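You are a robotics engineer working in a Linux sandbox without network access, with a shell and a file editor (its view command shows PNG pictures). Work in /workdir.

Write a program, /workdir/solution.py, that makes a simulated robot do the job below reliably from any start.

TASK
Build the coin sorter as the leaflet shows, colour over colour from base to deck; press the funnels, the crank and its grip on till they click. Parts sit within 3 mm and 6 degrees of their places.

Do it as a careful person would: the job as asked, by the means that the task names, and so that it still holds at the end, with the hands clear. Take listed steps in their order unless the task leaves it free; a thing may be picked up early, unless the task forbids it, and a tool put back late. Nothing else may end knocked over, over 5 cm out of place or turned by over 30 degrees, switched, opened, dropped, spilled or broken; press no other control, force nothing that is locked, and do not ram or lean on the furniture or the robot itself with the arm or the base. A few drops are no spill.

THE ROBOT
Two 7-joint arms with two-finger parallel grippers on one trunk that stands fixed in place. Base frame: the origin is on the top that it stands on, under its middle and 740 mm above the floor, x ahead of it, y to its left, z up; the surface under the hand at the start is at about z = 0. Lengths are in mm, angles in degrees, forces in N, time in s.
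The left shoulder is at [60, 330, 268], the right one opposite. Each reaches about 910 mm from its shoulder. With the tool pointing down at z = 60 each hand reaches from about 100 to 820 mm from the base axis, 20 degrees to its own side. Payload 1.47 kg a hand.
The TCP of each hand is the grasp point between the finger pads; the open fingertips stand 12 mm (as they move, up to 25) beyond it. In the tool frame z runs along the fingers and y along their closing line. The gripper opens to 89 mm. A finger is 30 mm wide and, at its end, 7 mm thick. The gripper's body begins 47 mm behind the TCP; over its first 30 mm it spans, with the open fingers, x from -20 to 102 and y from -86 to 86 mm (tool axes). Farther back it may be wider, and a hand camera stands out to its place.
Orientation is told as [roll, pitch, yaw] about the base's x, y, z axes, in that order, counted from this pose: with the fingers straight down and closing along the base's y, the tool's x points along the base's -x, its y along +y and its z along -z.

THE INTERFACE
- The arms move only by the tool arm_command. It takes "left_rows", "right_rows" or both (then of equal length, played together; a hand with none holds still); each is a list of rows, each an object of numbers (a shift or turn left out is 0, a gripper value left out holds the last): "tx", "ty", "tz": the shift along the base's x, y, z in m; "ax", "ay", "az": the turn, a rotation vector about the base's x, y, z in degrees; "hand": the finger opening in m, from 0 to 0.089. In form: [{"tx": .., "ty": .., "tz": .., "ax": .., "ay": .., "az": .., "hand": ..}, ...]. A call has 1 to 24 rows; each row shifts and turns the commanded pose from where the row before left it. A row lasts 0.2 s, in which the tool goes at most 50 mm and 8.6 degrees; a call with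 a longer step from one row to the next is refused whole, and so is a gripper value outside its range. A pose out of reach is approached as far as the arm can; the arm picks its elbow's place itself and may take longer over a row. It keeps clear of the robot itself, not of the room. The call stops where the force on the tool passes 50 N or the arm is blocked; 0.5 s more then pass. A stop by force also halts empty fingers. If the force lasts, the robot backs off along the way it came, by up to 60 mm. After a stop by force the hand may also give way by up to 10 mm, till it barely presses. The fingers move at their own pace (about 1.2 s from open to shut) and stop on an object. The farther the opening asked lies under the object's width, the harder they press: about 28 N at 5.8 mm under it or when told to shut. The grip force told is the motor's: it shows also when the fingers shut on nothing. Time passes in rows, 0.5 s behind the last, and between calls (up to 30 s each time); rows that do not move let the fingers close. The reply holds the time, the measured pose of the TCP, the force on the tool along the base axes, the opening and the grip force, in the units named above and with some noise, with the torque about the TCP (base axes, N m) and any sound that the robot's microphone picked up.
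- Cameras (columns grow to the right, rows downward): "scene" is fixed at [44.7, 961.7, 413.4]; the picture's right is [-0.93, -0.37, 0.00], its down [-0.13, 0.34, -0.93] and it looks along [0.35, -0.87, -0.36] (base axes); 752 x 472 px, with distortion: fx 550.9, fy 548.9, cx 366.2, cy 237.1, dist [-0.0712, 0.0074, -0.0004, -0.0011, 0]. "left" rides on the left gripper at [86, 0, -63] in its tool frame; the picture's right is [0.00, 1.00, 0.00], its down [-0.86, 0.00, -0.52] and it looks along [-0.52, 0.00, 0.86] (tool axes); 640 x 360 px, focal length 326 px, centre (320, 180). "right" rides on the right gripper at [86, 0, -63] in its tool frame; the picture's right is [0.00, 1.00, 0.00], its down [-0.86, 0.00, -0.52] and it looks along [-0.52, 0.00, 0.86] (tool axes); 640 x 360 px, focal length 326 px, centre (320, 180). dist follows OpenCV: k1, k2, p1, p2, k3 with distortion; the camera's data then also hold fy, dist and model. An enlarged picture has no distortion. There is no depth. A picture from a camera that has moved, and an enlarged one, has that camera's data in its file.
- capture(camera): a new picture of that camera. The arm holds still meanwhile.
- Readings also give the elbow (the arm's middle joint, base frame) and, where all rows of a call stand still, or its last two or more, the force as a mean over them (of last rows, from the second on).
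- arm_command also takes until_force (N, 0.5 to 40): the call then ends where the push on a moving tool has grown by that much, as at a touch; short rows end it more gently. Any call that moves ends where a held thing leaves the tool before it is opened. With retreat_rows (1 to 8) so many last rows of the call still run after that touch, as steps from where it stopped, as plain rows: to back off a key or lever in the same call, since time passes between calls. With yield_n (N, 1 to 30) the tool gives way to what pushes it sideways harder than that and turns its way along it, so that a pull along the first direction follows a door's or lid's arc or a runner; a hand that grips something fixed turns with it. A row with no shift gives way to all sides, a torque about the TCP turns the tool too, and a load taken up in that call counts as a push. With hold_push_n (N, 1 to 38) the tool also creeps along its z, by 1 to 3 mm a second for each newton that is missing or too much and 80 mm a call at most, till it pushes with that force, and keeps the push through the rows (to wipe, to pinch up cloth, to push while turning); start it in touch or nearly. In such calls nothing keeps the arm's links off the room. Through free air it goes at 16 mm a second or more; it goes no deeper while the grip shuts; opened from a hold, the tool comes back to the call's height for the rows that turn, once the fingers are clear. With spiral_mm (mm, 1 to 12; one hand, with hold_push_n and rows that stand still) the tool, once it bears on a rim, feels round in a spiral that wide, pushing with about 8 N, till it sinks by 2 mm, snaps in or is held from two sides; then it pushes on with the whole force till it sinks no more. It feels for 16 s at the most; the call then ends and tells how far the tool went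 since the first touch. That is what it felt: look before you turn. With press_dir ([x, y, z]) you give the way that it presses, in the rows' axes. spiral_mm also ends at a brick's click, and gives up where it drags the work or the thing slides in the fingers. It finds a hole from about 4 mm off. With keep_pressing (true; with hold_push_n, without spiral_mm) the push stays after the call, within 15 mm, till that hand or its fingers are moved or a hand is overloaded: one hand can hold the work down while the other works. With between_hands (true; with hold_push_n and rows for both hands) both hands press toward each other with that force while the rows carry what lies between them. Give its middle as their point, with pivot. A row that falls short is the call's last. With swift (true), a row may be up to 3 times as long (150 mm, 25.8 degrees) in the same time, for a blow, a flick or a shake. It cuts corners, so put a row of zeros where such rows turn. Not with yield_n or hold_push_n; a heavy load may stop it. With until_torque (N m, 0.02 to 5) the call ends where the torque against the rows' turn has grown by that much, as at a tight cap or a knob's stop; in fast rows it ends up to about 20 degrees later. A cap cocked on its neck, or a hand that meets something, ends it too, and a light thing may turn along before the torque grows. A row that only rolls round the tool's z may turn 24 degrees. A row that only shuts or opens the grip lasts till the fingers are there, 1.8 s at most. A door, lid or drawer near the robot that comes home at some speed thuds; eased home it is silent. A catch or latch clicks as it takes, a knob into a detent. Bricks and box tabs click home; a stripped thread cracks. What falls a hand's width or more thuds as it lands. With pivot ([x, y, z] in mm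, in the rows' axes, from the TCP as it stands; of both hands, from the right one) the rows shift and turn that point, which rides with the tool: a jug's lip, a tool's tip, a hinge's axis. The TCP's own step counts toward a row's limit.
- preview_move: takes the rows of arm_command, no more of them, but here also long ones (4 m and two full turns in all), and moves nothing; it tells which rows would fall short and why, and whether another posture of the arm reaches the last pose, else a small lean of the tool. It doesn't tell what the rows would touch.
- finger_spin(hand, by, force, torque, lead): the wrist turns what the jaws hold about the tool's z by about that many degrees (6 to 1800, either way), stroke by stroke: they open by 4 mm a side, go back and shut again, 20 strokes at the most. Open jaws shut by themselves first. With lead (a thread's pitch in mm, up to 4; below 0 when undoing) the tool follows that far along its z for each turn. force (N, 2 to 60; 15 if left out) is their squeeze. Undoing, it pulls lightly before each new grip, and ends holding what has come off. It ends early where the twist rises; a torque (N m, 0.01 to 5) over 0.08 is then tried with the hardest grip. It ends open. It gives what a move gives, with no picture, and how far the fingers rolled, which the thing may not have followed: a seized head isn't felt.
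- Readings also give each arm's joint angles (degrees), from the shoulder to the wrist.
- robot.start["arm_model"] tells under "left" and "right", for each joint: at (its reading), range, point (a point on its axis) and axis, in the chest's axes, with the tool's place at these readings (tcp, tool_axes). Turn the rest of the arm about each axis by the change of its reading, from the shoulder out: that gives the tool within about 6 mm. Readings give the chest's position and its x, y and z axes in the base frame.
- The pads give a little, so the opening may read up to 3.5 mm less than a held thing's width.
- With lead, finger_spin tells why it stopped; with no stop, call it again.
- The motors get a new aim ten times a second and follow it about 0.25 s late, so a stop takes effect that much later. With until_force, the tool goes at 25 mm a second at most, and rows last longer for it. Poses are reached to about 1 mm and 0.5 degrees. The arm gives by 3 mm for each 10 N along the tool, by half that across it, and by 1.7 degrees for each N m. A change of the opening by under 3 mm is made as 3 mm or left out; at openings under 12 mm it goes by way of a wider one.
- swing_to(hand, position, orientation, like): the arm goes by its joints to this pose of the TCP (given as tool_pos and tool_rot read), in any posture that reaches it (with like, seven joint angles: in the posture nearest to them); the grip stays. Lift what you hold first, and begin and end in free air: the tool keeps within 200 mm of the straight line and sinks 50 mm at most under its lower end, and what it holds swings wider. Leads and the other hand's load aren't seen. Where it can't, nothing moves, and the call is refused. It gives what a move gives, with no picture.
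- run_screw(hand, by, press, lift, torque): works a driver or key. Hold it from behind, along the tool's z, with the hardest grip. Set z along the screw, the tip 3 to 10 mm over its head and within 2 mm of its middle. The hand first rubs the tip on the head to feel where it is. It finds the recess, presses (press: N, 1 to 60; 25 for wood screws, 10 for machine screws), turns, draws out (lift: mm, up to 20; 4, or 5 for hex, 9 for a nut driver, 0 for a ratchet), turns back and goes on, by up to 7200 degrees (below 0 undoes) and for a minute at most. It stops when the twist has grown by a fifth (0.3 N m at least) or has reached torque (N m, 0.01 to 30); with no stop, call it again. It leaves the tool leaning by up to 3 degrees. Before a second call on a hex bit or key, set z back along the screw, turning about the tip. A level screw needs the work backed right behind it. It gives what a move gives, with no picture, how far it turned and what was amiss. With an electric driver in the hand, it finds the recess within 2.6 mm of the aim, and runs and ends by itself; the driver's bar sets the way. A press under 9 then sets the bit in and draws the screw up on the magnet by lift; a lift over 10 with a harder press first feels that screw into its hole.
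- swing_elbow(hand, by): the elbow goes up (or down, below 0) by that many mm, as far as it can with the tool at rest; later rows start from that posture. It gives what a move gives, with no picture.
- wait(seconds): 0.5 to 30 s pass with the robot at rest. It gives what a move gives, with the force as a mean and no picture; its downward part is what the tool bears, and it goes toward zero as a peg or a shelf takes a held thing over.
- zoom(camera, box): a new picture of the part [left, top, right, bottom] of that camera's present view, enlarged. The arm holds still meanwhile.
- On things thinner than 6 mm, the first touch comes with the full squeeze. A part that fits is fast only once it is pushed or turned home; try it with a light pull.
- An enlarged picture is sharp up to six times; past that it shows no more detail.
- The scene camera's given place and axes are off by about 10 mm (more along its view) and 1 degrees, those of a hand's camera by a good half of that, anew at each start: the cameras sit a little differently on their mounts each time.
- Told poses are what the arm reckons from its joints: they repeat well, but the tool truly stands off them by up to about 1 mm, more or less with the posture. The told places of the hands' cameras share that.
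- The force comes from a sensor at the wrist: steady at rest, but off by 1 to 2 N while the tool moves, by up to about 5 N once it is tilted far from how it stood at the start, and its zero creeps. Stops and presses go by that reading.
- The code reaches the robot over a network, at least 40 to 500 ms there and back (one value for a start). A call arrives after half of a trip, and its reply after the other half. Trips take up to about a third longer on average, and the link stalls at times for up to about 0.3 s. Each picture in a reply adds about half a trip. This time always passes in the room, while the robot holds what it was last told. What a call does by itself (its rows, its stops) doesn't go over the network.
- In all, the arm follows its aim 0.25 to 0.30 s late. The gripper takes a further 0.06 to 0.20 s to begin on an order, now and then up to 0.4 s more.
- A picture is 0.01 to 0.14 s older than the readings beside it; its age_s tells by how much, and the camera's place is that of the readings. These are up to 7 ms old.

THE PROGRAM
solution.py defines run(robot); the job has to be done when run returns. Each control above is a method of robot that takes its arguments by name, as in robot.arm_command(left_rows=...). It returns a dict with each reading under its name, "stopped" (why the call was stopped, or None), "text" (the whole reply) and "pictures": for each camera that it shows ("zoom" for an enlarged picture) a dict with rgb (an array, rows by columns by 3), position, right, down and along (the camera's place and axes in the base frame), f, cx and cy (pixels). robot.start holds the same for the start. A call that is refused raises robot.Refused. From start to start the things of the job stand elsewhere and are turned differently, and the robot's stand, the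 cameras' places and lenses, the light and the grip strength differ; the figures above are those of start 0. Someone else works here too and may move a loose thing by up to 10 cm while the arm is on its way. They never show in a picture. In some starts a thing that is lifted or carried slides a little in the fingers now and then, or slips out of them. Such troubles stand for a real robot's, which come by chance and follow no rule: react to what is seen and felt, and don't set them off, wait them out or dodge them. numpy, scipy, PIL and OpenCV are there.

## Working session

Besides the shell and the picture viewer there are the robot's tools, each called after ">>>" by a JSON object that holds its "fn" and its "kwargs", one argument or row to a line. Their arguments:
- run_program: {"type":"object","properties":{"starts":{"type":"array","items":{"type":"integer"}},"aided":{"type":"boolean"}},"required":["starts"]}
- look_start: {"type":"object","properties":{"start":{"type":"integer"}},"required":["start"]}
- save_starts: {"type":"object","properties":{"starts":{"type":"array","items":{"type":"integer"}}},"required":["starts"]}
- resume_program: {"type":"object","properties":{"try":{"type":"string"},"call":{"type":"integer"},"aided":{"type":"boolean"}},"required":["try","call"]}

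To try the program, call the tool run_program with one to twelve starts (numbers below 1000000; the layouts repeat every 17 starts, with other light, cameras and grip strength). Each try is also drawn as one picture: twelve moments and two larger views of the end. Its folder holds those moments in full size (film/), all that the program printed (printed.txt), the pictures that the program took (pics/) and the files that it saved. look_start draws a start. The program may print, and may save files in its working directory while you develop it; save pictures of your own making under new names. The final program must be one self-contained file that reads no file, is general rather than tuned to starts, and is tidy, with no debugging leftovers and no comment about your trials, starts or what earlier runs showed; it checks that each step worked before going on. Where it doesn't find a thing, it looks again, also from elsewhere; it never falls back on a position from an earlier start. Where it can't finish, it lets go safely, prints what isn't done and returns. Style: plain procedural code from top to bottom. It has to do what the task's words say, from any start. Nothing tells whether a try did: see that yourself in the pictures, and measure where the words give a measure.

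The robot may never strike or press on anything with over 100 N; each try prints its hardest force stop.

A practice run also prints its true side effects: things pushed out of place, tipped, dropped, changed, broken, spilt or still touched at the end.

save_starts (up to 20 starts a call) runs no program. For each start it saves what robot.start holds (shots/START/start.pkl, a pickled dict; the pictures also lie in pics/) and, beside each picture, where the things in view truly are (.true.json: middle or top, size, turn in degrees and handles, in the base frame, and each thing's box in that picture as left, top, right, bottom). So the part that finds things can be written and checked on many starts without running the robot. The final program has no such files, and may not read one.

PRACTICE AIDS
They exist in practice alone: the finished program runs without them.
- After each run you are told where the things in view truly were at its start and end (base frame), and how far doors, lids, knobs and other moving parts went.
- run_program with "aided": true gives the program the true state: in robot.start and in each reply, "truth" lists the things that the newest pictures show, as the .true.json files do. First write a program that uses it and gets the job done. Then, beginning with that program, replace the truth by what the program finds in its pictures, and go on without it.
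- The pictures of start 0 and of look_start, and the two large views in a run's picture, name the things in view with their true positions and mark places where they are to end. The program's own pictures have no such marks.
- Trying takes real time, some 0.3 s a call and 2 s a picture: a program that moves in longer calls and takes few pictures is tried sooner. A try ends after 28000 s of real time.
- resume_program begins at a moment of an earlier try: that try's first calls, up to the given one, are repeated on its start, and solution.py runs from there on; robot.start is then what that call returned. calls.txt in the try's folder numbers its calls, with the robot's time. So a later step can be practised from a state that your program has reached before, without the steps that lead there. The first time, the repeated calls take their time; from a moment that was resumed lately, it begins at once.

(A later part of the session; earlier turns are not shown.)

```bash
cd /workdir/dev; cat build.sh; ls src; wc -l src/*.py; diff -r /tmp/src_034 src | head -400
```

```text
#!/bin/bash
# usage: build.sh [extra files]; concatenates src into ../solution.py
cd /workdir/dev
python - "$@" <<'P'
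import glob,sys
parts=[open(f).read().strip('\n') for f in sorted(glob.glob('src/*.py'))+sys.argv[1:]]
open('../solution.py','w').write('\n\n\n'.join(parts)+'\n')
P
python -m py_compile ../solution.py && wc -l ../solution.py
a_shapes.py
b_arm.py
c_look.py
d_fit.py
e_find.py
f_survey.py
g_plan.py
h_handle.py
i_main.py
   310 src/a_shapes.py
   399 src/b_arm.py
    98 src/c_look.py
   175 src/d_fit.py
   288 src/e_find.py
   183 src/f_survey.py
   276 src/g_plan.py
   319 src/h_handle.py
   246 src/i_main.py
  2294 total
diff -r /tmp/src_034/a_shapes.py src/a_shapes.py
191c191
<                  two_ended=two_ended, leans=turn(0, leans), skin=skin, ruled_out=[], origin=None)
---
>                  two_ended=two_ended, leans=turn(0, leans), skin=skin, ruled_out=[], vain_searches=0, origin=None)
diff -r /tmp/src_034/b_arm.py src/b_arm.py
171,172c171,172
<     """Which of the postures are close to one that the arm could not get to."""
<     return (np.abs(joints[:, None] - np.reshape(arm.refused, (-1, 7))).max(2) < 10).any(1)
---
>     """Which of the postures are close, in the joints given, to one that the arm could not get to."""
>     return (np.abs(joints[:, None] - np.reshape(arm.refused, (-1, 7))[:, :joints.shape[1]]).max(2) < 10).any(1)
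192c192
<     cost[(gap < 6) | (drift > 45 * (len(tools) - 1)) | was_refused(arm, starts)] = np.inf
---
>     cost[(gap < 6) | (drift > 45 * (len(tools) - 1)) | was_refused(arm, starts[:, :6])] = np.inf
207c207
<     job.last_stop = reply.get('stopped') or 'it fell short'
---
>     job.last_stop = str(reply.get('stopped') or 'it fell short').split(';')[0].split(': ')[-1]
353a354,358
> def stands_as(job, arm, joints):
>     """Whether the arm has the shape of a posture; with the upper arm upright, unlike angles give the same shape."""
>     return all(norm((now - wanted)[:3, 3]) < 50 for now, wanted in link_poses(arm, [joints_of(job, arm), joints]))
> 
> 
362c367
<         if not swing_leg(job, arm, joints) or np.abs(joints_of(job, arm) - joints).max() > 20:
---
>         if not (swing_leg(job, arm, joints) and stands_as(job, arm, joints)):
diff -r /tmp/src_034/e_find.py src/e_find.py
111c111
<     poses, found = resting_poses(item, rests), []
---
>     poses, found = resting_poses(item, [*item.rests, *item.leans] if rests is None else rests), []
240,241c240,241
< def find(item, shots, things, area=BENCH, rests=None, heights=(0, TRAY_TOP), in_view=0.7):
<     """The quality and the pose of the thing's best fit among those that lie free of the other things.
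---
> def best_fit(item, shots, things, guessed, in_view=0.7):
>     """The quality and the pose of the best fit from some guesses, among those that lie free of the other things.
247,248c247
<     rests = [*item.rests, *item.leans] if rests is None else rests
<     for score, pose in guesses(item, shots, things, area, rests, heights):
---
>     for score, pose in guessed:
264a264,268
> 
> 
> def find(item, shots, things, area=BENCH, rests=None, heights=(0, TRAY_TOP), in_view=0.7):
>     """The quality and the pose of a thing's best fit within an area."""
>     return best_fit(item, shots, things, guesses(item, shots, things, area, rests, heights), in_view)
diff -r /tmp/src_034/f_survey.py src/f_survey.py
106c106
<     """The quality and the pose of a part's best fit on the bench, on the base or on the deck.
---
>     """Lists of guesses at where a part lies: on the bench, on the base or on the deck.
115c115
<     return max((find(item, shots, things, *search) for search in searches), key=first)
---
>     return [guesses(item, shots, things, *search) for search in searches]
119a120,121
>     if item.vain_searches == 3:
>         return False
127a130
>         things, levels = seen_things(job, item), search_levels(job, item, shots, area)
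129c132
<             quality, pose = search_levels(job, item, shots, area)
---
>             quality, pose = max((best_fit(item, shots, things, guessed) for guessed in levels), key=first)
133a137
>     item.vain_searches += 1
diff -r /tmp/src_034/h_handle.py src/h_handle.py
98a99,106
> def tool_at_place(job, arm, step):
>     """The pose of the tool that has its load at the step's place, if there is room there for the hand."""
>     tool = tool_for(arm, goal_of(step))
>     if room_for(obstacles(job), place(tool, PALM_BALLS[:, :3]), PALM_BALLS[:, 3]) < 0:
>         raise Setback(f'the {step.item.name} has shifted too far in the fingers')
>     return tool
> 
> 
206c214
< def push_home(job, arm, target, clicks, most):
---
> def push_home(job, arm, target, clicks, to_enter, to_seat):
209c217
<     While the tool does not sink, the push grows up to the force most.
---
>     While the tool does not sink, the push grows: up to the force to_enter, and on the last few mm up to to_seat.
220a229
>             most = to_enter if gap > 6 else to_seat
239c248
<         must_move(job, arm, shift(z=step.depth + 22) @ tool_for(arm, goal_of(step)), until_force=8)
---
>         must_move(job, arm, shift(z=step.depth + 22) @ tool_at_place(job, arm, step), until_force=8)
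253c262
<         target = shift(*(along * np.cross(sideways, UP) + across * sideways)) @ tool_for(arm, goal_of(step))
---
>         target = shift(*(along * np.cross(sideways, UP) + across * sideways)) @ tool_at_place(job, arm, step)
255c264
<         gap = push_home(job, arm, target, step.clicks, 27 if step.clicks else 14)
---
>         gap = push_home(job, arm, target, step.clicks, 27 if item.kind == 'funnel' else 14, 27 if step.clicks else 14)
281c290
<     push_home(job, arm, tool, True, 38)
---
>     push_home(job, arm, tool, True, 38, 38)
```

```bash
cd /workdir/dev; ./build.sh; cat src/h_handle.py src/i_main.py
```

```text
2310 ../solution.py
# ---------------------------------------------------------------- taking a part and putting it down

def follow(job, item, shot):
    """Correct a part's pose by a picture in which it should be about where it was, and tell whether it is."""
    things, last = seen_things(job, item), item.pose
    quality, pose = settle(item, last, [shot], things, 2, trust=0.8)
    if quality < 0.65:
        near_by = find(item, [shot], things, area_around(middle_of(item), 15), heights=heights_for(item), in_view=0.3)
        quality, pose = max((quality + 0.05, pose), near_by, key=first)
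    if note_pose(item, quality, pose) and max(pose_error(item, item.pose, last)) < 8:
        item.pose = aligned(item, item.pose, last)
        return True
    return False


def holds_load(job, arm):
    return max(arm.width - 4.5, 1.5) < opening_of(job, arm) < arm.width + 3


def close_on(job, item, plan):
    """Go to a part, correcting its pose by two pictures on the way down, and close the fingers on it."""
    arm, plan.arm.width, item.pose = plan.arm, plan.width, plan.pose
    travel(job, arm, plan.joints)
    set_fingers(job, arm, plan.opening)
    for _ in range(2):
        if not follow(job, item, photograph(job, arm, item)):
            if item.missing:
                job.shunned.append(plan.pose @ plan.grasp)
            raise Setback(f'the {item.name} does not lie as it did')
        _, near, tool, _ = stations(item, item.pose, plan.grasp)
        must_move(job, arm, near, until_force=8)
    item.missing = True
    job.shunned.append(tool)
    if not move(job, arm, tool, stride=5, until_force=5):
        if norm((tool_of(job, arm) - tool)[:3, 3]) > 6:
            raise Setback(f'the fingers met something on their way to the {item.name}')
        move(job, arm, shift(z=1.5) @ arm.aim)
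    set_fingers(job, arm, 0)
    pause(job)
    if not holds_load(job, arm):
        raise Setback(f'the fingers did not close on the {item.name}')
    job.shunned.pop()
    item.missing, item.origin = False, item.pose
    arm.load, arm.grasp = item, inverse(tool_of(job, arm)) @ item.pose
    arm.grasp[1, 3] += place(inverse(plan.grasp), item.middle)[1] - place(arm.grasp, item.middle)[1]


def take(job, item, plan):
    close_on(job, item, plan)
    arm, lifted = plan.arm, stations(item, item.pose, plan.grasp)[3]
    must_move(job, arm, shift(z=20) @ arm.aim, stride=5)
    must_move(job, arm, shift(z=lifted[2, 3] - arm.aim[2, 3]) @ arm.aim)


def carry(job, arm, goals, depth):
    """Bring the load high over the handiest of the goals, and tell which that is; None if none can be reached."""
    for _ in range(4):
        way = best_way(job, arm, arm.load, goals, inverse(arm.grasp), [arm.width + RELEASE_PLAY], depth)
        if way is None:
            return None
        try:
            travel(job, arm, way.joints)
            return way.pose
        except Setback:
            pause(job)
            if not holds_load(job, arm):
                raise
    return None


def measure_load(job, arm, shot):
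    """Correct by a picture how the part sits in the fingers; it may have slid or swung."""
    item, closing = arm.load, shot.tool[:3, 1]
    if not holds_load(job, arm):
        raise Setback(f'the {item.name} has slipped out')
    aside = unit(np.cross(closing, UP))
    axes, pivot = np.c_[aside, closing, np.cross(aside, closing)], place(inverse(item.pose) @ shot.tool, 12 * UP)
    # Slide, tilt, slack, and by how much better the fit must be than that of the part at rest in the fingers.
    cases = [(0, 0, [0.3, 0.4, 0.3, 0.5, 0.5, 1.5], 0)]
    cases += [(slide, 0, [0.4, 0.4, 2, 0.5, 0.5, 1.5], 0.05) for slide in (*range(2, 21, 3), -3, -6, -9)]
    cases += [(slide, tilt, [2, 0.4, 2, 0.7, 3, 1.5], 0.15) for slide in (0, 6) for tilt in (0, 8, -8, 18, -18)]
    best = 0.22, None
    for slide, tilt, slack, handicap in cases:
        if best[0] + handicap < 0.85:
            guess = varied(item.pose, np.r_[-slide * UP, tilt * closing], pivot)
            pose, share = fit(item, guess, [shot], slack, axes=axes, widths=(10, 7, 5, 3, 2, 1.5))
            best = max(best, (share - handicap, pose), key=first)
    if best[1] is None:
        raise Setback(f'the {item.name} cannot be made out in the fingers')
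    item.pose = best[1]
    arm.grasp = inverse(shot.tool) @ item.pose


def tool_for(arm, goal):
    """The pose of the tool that has its load at the goal, with the least turn from where it is."""
    return aligned(arm.load, goal, arm.load.pose) @ inverse(arm.grasp)


def tool_at_place(job, arm, step):
    """The pose of the tool that has its load at the step's place, if there is room there for the hand."""
    tool = tool_for(arm, goal_of(step))
    if room_for(obstacles(job), place(tool, PALM_BALLS[:, :3]), PALM_BALLS[:, 3]) < 0:
        raise Setback(f'the {step.item.name} has shifted too far in the fingers')
    return tool


def let_go(job, arm):
    """Open the fingers and draw the hand back."""
    item, arm.load = arm.load, None
    set_fingers(job, arm, arm.width + RELEASE_PLAY)
    far, near, _, _ = stations(item, item.pose, inverse(arm.grasp))
    must_move(job, arm, near, stride=8)
    must_move(job, arm, far)


def lay_down(job, arm, goals):
    """Put the load down at one of the goals and let go; tell whether that could be done."""
    item = arm.load
    for _ in range(3):
        goal = carry(job, arm, goals, 0)
        if goal is None:
            break
        try:
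            measure_load(job, arm, photograph(job, arm))
        except Setback:
            if not holds_load(job, arm):
                raise
        above, target = arm.aim, tool_for(arm, goal)
        if move(job, arm, shift(z=25) @ target, until_force=6):
            move(job, arm, shift(z=-3) @ target, stride=2, until_force=3)
        if tool_of(job, arm)[2, 3] < target[2, 3] + 9 or not holds_load(job, arm):
            let_go(job, arm)
            item.missing = not follow(job, item, photograph(job, arm, item))
            return True
        job.shunned.append(target)
        must_move(job, arm, above, stride=10)
    return False


def set_aside(job, step):
    """Move a part to where it can be taken in another way; tell whether a way was found."""
    plan, goals = plan_aside(job, step) or (None, None)
    if plan is not None:
        take(job, step.item, plan)
        if not lay_down(job, plan.arm, goals):
            raise Setback(f'the {step.item.name} cannot be set aside')
    return plan is not None


def shove(job, item):
    """Move a part that cannot be taken into the open with the fingertips; tell whether a way was found."""
    plan = plan_shove(job, item)
    if plan is not None:
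        arm, plan.arm.width = plan.arm, 0
        _, near, tool, _ = stations(item, item.pose, plan.grasp)
        travel(job, arm, plan.joints)
        set_fingers(job, arm, 0)
        job.shunned.append(tool)
        item.missing = True
        must_move(job, arm, near, until_force=8)
        if not (move(job, arm, shift(z=-3 * plan.on_top) @ tool, stride=1, until_force=3) or plan.on_top):
            move(job, arm, shift(z=1.5) @ arm.aim)
        pause(job)
        move(job, arm, shift(*plan.stroke) @ arm.aim, stride=3, until_force=8)
        must_move(job, arm, arm.aim @ shift(z=-100), stride=8)
    return plan is not None


# ---------------------------------------------------------------- putting a part in

def shift_built(job, anchor, pose):
    """Take a new pose for a part of the sorter; what is built on it goes along, and if it went far, all does."""
    change = pose @ inverse(anchor.pose)
    far = norm((pose - anchor.pose)[:3, 3]) > 8
    for item in job.built[0 if far else job.built.index(anchor):]:
        item.pose = change @ item.pose


def measure_anchor(job, anchor, shots, guess=None):
    """Correct by pictures where a part of the sorter is, and tell whether it is about where it was, or at the guess."""
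    things = seen_things(job, anchor) + [arm.load for arm in job.arms.values() if arm.load is not None]
    pose, share = fit(anchor, anchor.pose if guess is None else guess, shots, [3, 3, 0.4, 0.03, 0.03, 3], things,
                      widths=(8, 5, 3, 2, 1.5))
    if share > 0.45:
        shift_built(job, anchor, pose)
    return share > 0.45


def locate_anchor(job, arms, anchor):
    """Search for a part of the sorter round the place where it was; those on the deck's post can only have turned."""
    on_post, origin = anchor.kind in ('star wheel', 'crank'), anchor.pose[:3, 3]
    reach = 40 if on_post else 140
    for lean in (15, 30):
        shots = look_around(job, arms, origin, [(260 + reach, lean)] * 2, anchor, reach)
        if measure_anchor(job, anchor, shots):
            return
        quality, pose = find(anchor, shots, [], area_around(origin, reach), [LEVEL], origin[2:], in_view=0.4)
        if quality > 0.25 and not (on_post and norm(pose[:3, 3] - origin) > 8):
            guess = shift(*pose[:2, 3], origin[2]) @ turn(2, yaw_of(aligned(anchor, pose, anchor.pose)))
            if measure_anchor(job, anchor, shots, guess):
                return
    raise Setback(f'the {anchor.name} is not to be found')


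def bear(job, arm, zero, push):
    """Move the aim so that the tool bears down with this force and gives way to the side."""
    felt = force_of(job, arm) - zero - push * UP
    along = arm.aim[:3, 2]
    step = 0.17 * (felt + along * (along @ felt))
    move(job, arm, shift(*(step * min(1, 3 / max(norm(step), 1e-6)))) @ arm.aim)
    pause(job)


def push_home(job, arm, target, clicks, to_enter, to_seat):
    """Go down to the tool's pose at which the part is home, giving way to the side; tell by how much it stays above.

    While the tool does not sink, the push grows: up to the force to_enter, and on the last few mm up to to_seat.
    """
    pause(job)
    zero, job.sounds = force_of(job, arm), ''
    move(job, arm, shift(z=-1) @ target, stride=3, until_force=4)
    pause(job)
    push, stalled, before, deepest = 6, 0, np.inf, -16 if clicks else -4
    for _ in range(40):
        felt, gap = (force_of(job, arm) - zero)[2], tool_of(job, arm)[2, 3] - target[2, 3]
        if 'snap' in job.sounds or (not clicks and gap < 1.5 and felt > 3) or stalled > 2 or gap < deepest:
            break
        if before - gap < 0.6:
            most = to_enter if gap > 6 else to_seat
            stalled += push == most
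            push = min(push + 6, most)
        before = gap
        bear(job, arm, zero, push)
    if norm(force_of(job, arm) - zero) > 4:
        move(job, arm, shift(*(tool_of(job, arm) - arm.aim)[:3, 3]) @ arm.aim)
    return gap


def put_in(job, arm, step):
    """Line the load up over its place by a picture, put it in and let go.

    If it does not go in, it is tried again a little off, first along the camera's line of sight.
    """
    item, anchor, lined_up = step.item, step.anchor, False
    for along, across in [(0, 0), (0, 0), (1.4, 0), (-1.4, 0), (0, 1.4), (0, -1.4), (2.8, 0), (-2.8, 0)]:
        if not lined_up and carry(job, arm, same_poses(item, goal_of(step)), step.depth) is None:
            break
        must_move(job, arm, shift(z=step.depth + 22) @ tool_at_place(job, arm, step), until_force=8)
        job.shunned.append(tool_for(arm, goal_of(step)))
        shot = photograph(job, arm)
        measure_load(job, arm, shot)
        if other_way_round(item, item.pose, [shot]):
            arm.grasp, item.origin = arm.grasp @ end_over_end(item), item.origin @ end_over_end(item)
            raise Setback(f'the {item.name} is held the wrong way round')
        lined_up = item.kind == 'deck' or measure_anchor(job, anchor, [shot])
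        if not lined_up:
            must_move(job, arm, stations(item, item.pose, inverse(arm.grasp))[3])
            locate_anchor(job, [arm], anchor)
            continue
        job.shunned.pop()
        sideways = unit(arm.aim[:3, 1] * (1, 1, 0))
        target = shift(*(along * np.cross(sideways, UP) + across * sideways)) @ tool_at_place(job, arm, step)
        must_move(job, arm, shift(z=step.depth + 14) @ target)
        gap = push_home(job, arm, target, step.clicks, 27 if item.kind == 'funnel' else 14, 27 if step.clicks else 14)
        step.clicked |= step.clicks and 'snap' in job.sounds
        if step.clicks and not step.clicked and gap < 4.5:
            measure_load(job, arm, photograph(job, arm))
            gap = (item.pose - goal_of(step))[2, 3]
        if step.clicked or -4 < gap < min(0.45 * step.depth, 4.5):
            return let_go(job, arm)
    raise Setback(f'the {item.name} does not go in')


def press(job, step):
    """Press a part that stands at its place down with the fingertips, till it clicks."""
    item, goals = step.item, same_poses(step.item, goal_of(step))
    opening, top = {'funnel': (34, 26), 'crank': (11, 12), 'grip': (0, 29.2)}[item.kind]
    ways = [best_way(job, arm, item, goals, grasp_of(opening, top, 0, frame).pose, [opening])
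            for frame in turn(2, (0, 180)[:1 + bool(item.period)]) for arm in free_arms(job)]
    way = min(filter(None, ways), key=lambda way: way.cost + 30 * way.arm.resting, default=None)
    if way is None:
        raise Setback(f'the {item.name} cannot be reached to press it')
    arm = way.arm
    travel(job, arm, way.joints)
    set_fingers(job, arm, opening)
    if not follow(job, item, photograph(job, arm, item)):
        raise Setback(f'the {item.name} does not stand as it did')
    far, near, tool, _ = stations(item, shift(*(item.pose - way.pose)[:2, 3]) @ way.pose, way.grasp)
    must_move(job, arm, shift(z=5) @ near, until_force=8)
    push_home(job, arm, tool, True, 38, 38)
    step.clicked |= 'snap' in job.sounds
    must_move(job, arm, far)
    return arm


def sits_right(job, step, shots):
    """Whether the pictures show the part at its place; its pose is set to what they show there."""
    item, goal, things = step.item, goal_of(step), seen_things(job, step.item)
    quality, pose = settle(item, goal, shots, things, 3)
    for rise in (step.depth / 2, step.depth) if quality < 0.65 else ():
        raised_quality, raised = settle(item, shift(z=rise) @ goal, shots, things, 3)
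        if raised_quality > quality + 0.08:
            quality, pose = raised_quality, raised
    off, turned = pose_error(item, pose, goal)
    item.missing, item.pose = quality < FOUND, aligned(item, pose, goal)
    return not item.missing and off < 2.6 and turned < 4


def confirm(job, step, shots=()):
    """Whether the part sits at its place, by the pictures or else by a closer look from two sides."""
    item = step.item
    if not (shots and measure_anchor(job, step.anchor, shots) and sits_right(job, step, shots)):
        item.missing, item.pose = False, goal_of(step)
        shots = look_around(job, free_arms(job), middle_of(item), [(240, 30)] * 2, item, margin=50)
        measure_anchor(job, step.anchor, shots)
        if not sits_right(job, step, shots):
            return False
    item.pose = goal_of(step)
    return True
# ---------------------------------------------------------------- the job

TRIES = 8


def withdraw(job, arm):
    """Rise clear of the parts; fingers that hold nothing for certain open first."""
    pause(job)
    arm.aim = tool_of(job, arm)
    if arm.load is not None and not holds_load(job, arm):
        arm.load.missing, arm.load = True, None
    balls = hand_balls(job, arm)
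    centres = place(arm.aim, balls[:, :3])
    if centres[:, 2].min() > CRUISING_HEIGHT - 5 and room_for(obstacles(job), centres, balls[:, 3]) > 25:
        return
    if arm.load is None:
        if opening_of(job, arm) < arm.width + 5:
            set_fingers(job, arm, arm.width + PICK_PLAY)
        move(job, arm, arm.aim @ shift(z=-40))
    lowest = place(arm.aim, hand_balls(job, arm)[:, :3])[:, 2].min()
    move(job, arm, shift(z=max(CRUISING_HEIGHT - lowest, 30)) @ arm.aim)


def put_back(job, arm):
    """Get rid of the load safely: where it came from, on a spare place, or on what is under the hand."""
    item = arm.load
    for goals in [same_poses(item, item.origin), *map(np.concatenate, places_aside(job, item))]:
        if lay_down(job, arm, goals):
            return
    move(job, arm, shift(z=-underside(item, item.pose)) @ arm.aim, until_force=3)
    let_go(job, arm)
    item.missing = True


def free_hand(job, arm):
    """Get a hand clear of the parts and empty."""
    for _ in range(3):
        try:
            withdraw(job, arm)
            if arm.load is not None:
                put_back(job, arm)
            return
        except Setback as setback:
            print(f'Setback: {setback}.')


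def fell_into_place(job, step):
    """Whether a part that went missing over its place stands in or on it."""
    item, last = step.item, step.item.pose
    if step.anchor in job.built and norm((last - goal_of(step))[:2, 3]) < 40:
        confirm(job, step)
        if item.missing:
            item.pose = last
    return not item.missing


def recover(job, setback):
    """After a setback, get the hands free and search for the parts that have gone missing."""
    print(f'Setback: {setback}.')
    for arm in job.arms.values():
        if not arm.resting:
            free_hand(job, arm)
    try:
        for step in job.steps * 2:
            item = step.item
            if item.missing and item.pose is not None and not (fell_into_place(job, step) or locate(job, item)):
                item.pose = None
    except Setback as setback:
        print(f'Setback: {setback}.')


def look_over_base(job, kinds):
    """Measure the base anew; the parts of these kinds that do not sit right on it count as not built."""
    base = job.kit[0]
    shots = look_around(job, free_arms(job), middle_of(base), [(320, 25)] * 2, base, margin=15)
    if not measure_anchor(job, base, shots):
        locate_anchor(job, free_arms(job), base)
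    for step in job.steps:
        if step.item.kind in kinds and not confirm(job, step, shots):
            job.built.remove(step.item)
            raise Setback(f'the {step.item.name} does not sit right')


def bring(job, step):
    """Take a part to its place, by way of a spare place if it cannot go there as it lies. Tells the arm."""
    item = step.item
    for _ in range(4):
        if item.missing and not locate(job, item):
            raise Setback(f'the {item.name} is not to be found')
        plan = plan_step(job, step)
        if plan is not None:
            take(job, item, plan)
            put_in(job, plan.arm, step)
            return plan.arm
        if step.tries == 1 or not (set_aside(job, step) or shove(job, item)):
            break
    raise Setback(f'the {item.name} cannot be reached')


def stands_at_place(step):
    if step.item.missing:
        return False
    off, turned = pose_error(step.item, step.item.pose, goal_of(step))
    return off < 7 and turned < 12


def do_step(job, step):
    """Put a part in and make sure that it has clicked if it is to, or else that it sits right."""
    if step.item.kind == 'deck':
        look_over_base(job, ('funnel', 'pillar') if step.tries < 4 else ())
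    seated = stands_at_place(step) and confirm(job, step)
    if not (seated or (step.clicks and stands_at_place(step))):
        arm = bring(job, step)
        seated = step.clicked or confirm(job, step, [photograph(job, arm)])
    if step.clicks and not (seated and step.clicked) and stands_at_place(step):
        arm = press(job, step)
        seated = step.clicked or (step.tries > 2 and confirm(job, step, [photograph(job, arm)]))
    if not seated:
        raise Setback(f'the {step.item.name} does not sit right')


def is_ill_placed(job, step):
    """Whether a part might roll off its tray, or the growing sorter would make it hard to reach."""
    item = step.item
    if abs(item.pose[2, 2]) < 0.5 and underside(item, item.pose) > 4:
        return True
    if distance(job.kit[:1], middle_of(item), 150.0) < 150:
        plan = plan_ahead(job, step, item.pose)
        return plan is None or plan.cost > 170
    return False


def make_room_ahead(job):
    """Set aside the ill placed ones of the parts that come last."""
    for step in (step for step in job.steps if step.anchor is not job.kit[0]):
        for _ in range(3):
            try:
                if not step.item.missing and is_ill_placed(job, step):
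                    set_aside(job, step)
                break
            except Setback as setback:
                recover(job, setback)


def count_as_built(job, step):
    step.item.missing, step.item.pose = False, goal_of(step)
    job.built.append(step.item)
    job.shunned = []
    for arm in job.arms.values():
        arm.refused = []


def build(job):
    """Go through the leaflet's steps, stage by stage.

    Within a stage, a part that has fallen on the base comes first, and one that gives other trouble waits its turn.
    """
    def turn_of(step):
        fallen = not step.item.missing and distance(job.kit[:1], middle_of(step.item) * (1, 1, 0), 20.0) < 5
        return step.stage, step.tries - 2 * fallen

    while True:
        waiting = [step for step in job.steps if step.item not in job.built]
        if not waiting:
            return
        step = min(waiting, key=turn_of)
        if step.tries == TRIES:
            raise Setback(f'the {step.item.name} could not be put in')
        step.tries += 1
        try:
            do_step(job, step)
            count_as_built(job, step)
        except Setback as setback:
            if step.clicked:
                count_as_built(job, step)
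            recover(job, setback)


def turn_crank(job, angle):
    """Take the crank by its grip and turn it about the deck's post."""
    deck, _, star, _, grip = job.kit[-5:]
    changes = deck.pose @ turn(2, np.linspace(0, angle, int(abs(angle) / 8) + 2)[1:]) @ inverse(deck.pose)
    plan = plan_transfer(job, grip, changes[-1] @ same_poses(grip, grip.pose), 0)
    if plan is None:
        raise Setback('the grip cannot be reached')
    arm = plan.arm
    close_on(job, grip, plan)
    start, last = arm.aim, grip.pose
    for change in changes:
        move(job, arm, change @ start, stride=2, until_force=8)
    let_go(job, arm)
    grip.pose = last
    shift_built(job, star, changes[-1] @ star.pose)


def set_crank(job):
    """See that the star wheel and the crank point as the leaflet shows, turn them if not, and tell whether they do."""
    deck, _, star, crank, grip = job.kit[-5:]
    for _ in range(TRIES):
        try:
            shots = look_around(job, free_arms(job), middle_of(star), [(290, 20)] * 2, deck, margin=15)
            for anchor in (deck, star, crank):
                if not measure_anchor(job, anchor, shots):
                    locate_anchor(job, free_arms(job), anchor)
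            grip.missing, grip.pose = False, goal_of(job.steps[-1])
            astray = [yaw_of(inverse(deck.pose) @ item.pose) for item in (star, crank)]
            astray[0] -= 90 * round((astray[0] - astray[1]) / 90)
            if abs(np.mean(astray)) < 2.5:
                return np.abs(astray).max() < 6
            turn_crank(job, -np.mean(astray))
        except Setback as setback:
            print(f'Setback: {setback}.')
            for arm in job.arms.values():
                arm.load = None
                if not arm.resting:
                    free_hand(job, arm)
    return False


def run(robot):
    kit = make_kit()
    job = Record(robot=robot, readings=dict(robot.start), sounds='', room=make_room(), kit=kit, built=kit[:1],
                 steps=make_steps(kit), arms={name: make_arm(robot.start, name) for name in HANDS}, overview=[],
                 shunned=[], last_stop=None, dice=np.random.default_rng(0))
    for arm in job.arms.values():
        arm.aim = tool_of(job, arm)
    not_done = []
    try:
        survey(job)
        make_room_ahead(job)
        build(job)
        if not set_crank(job):
            not_done.append('the crank does not point as the leaflet shows')
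    except Setback as setback:
        print(f'Stopped: {setback}.')
    for arm in job.arms.values():
        try:
            park(job, arm)
        except Setback:
            free_hand(job, arm)
    for step in job.steps:
        if step.item not in job.built:
            not_done.append(f'the {step.item.name} is not in place')
        elif step.clicks and not step.clicked:
            not_done.append(f'the {step.item.name} has not clicked')
    print('Not done: ' + '; '.join(not_done) + '.' if not_done else 'The coin sorter is built.')
```

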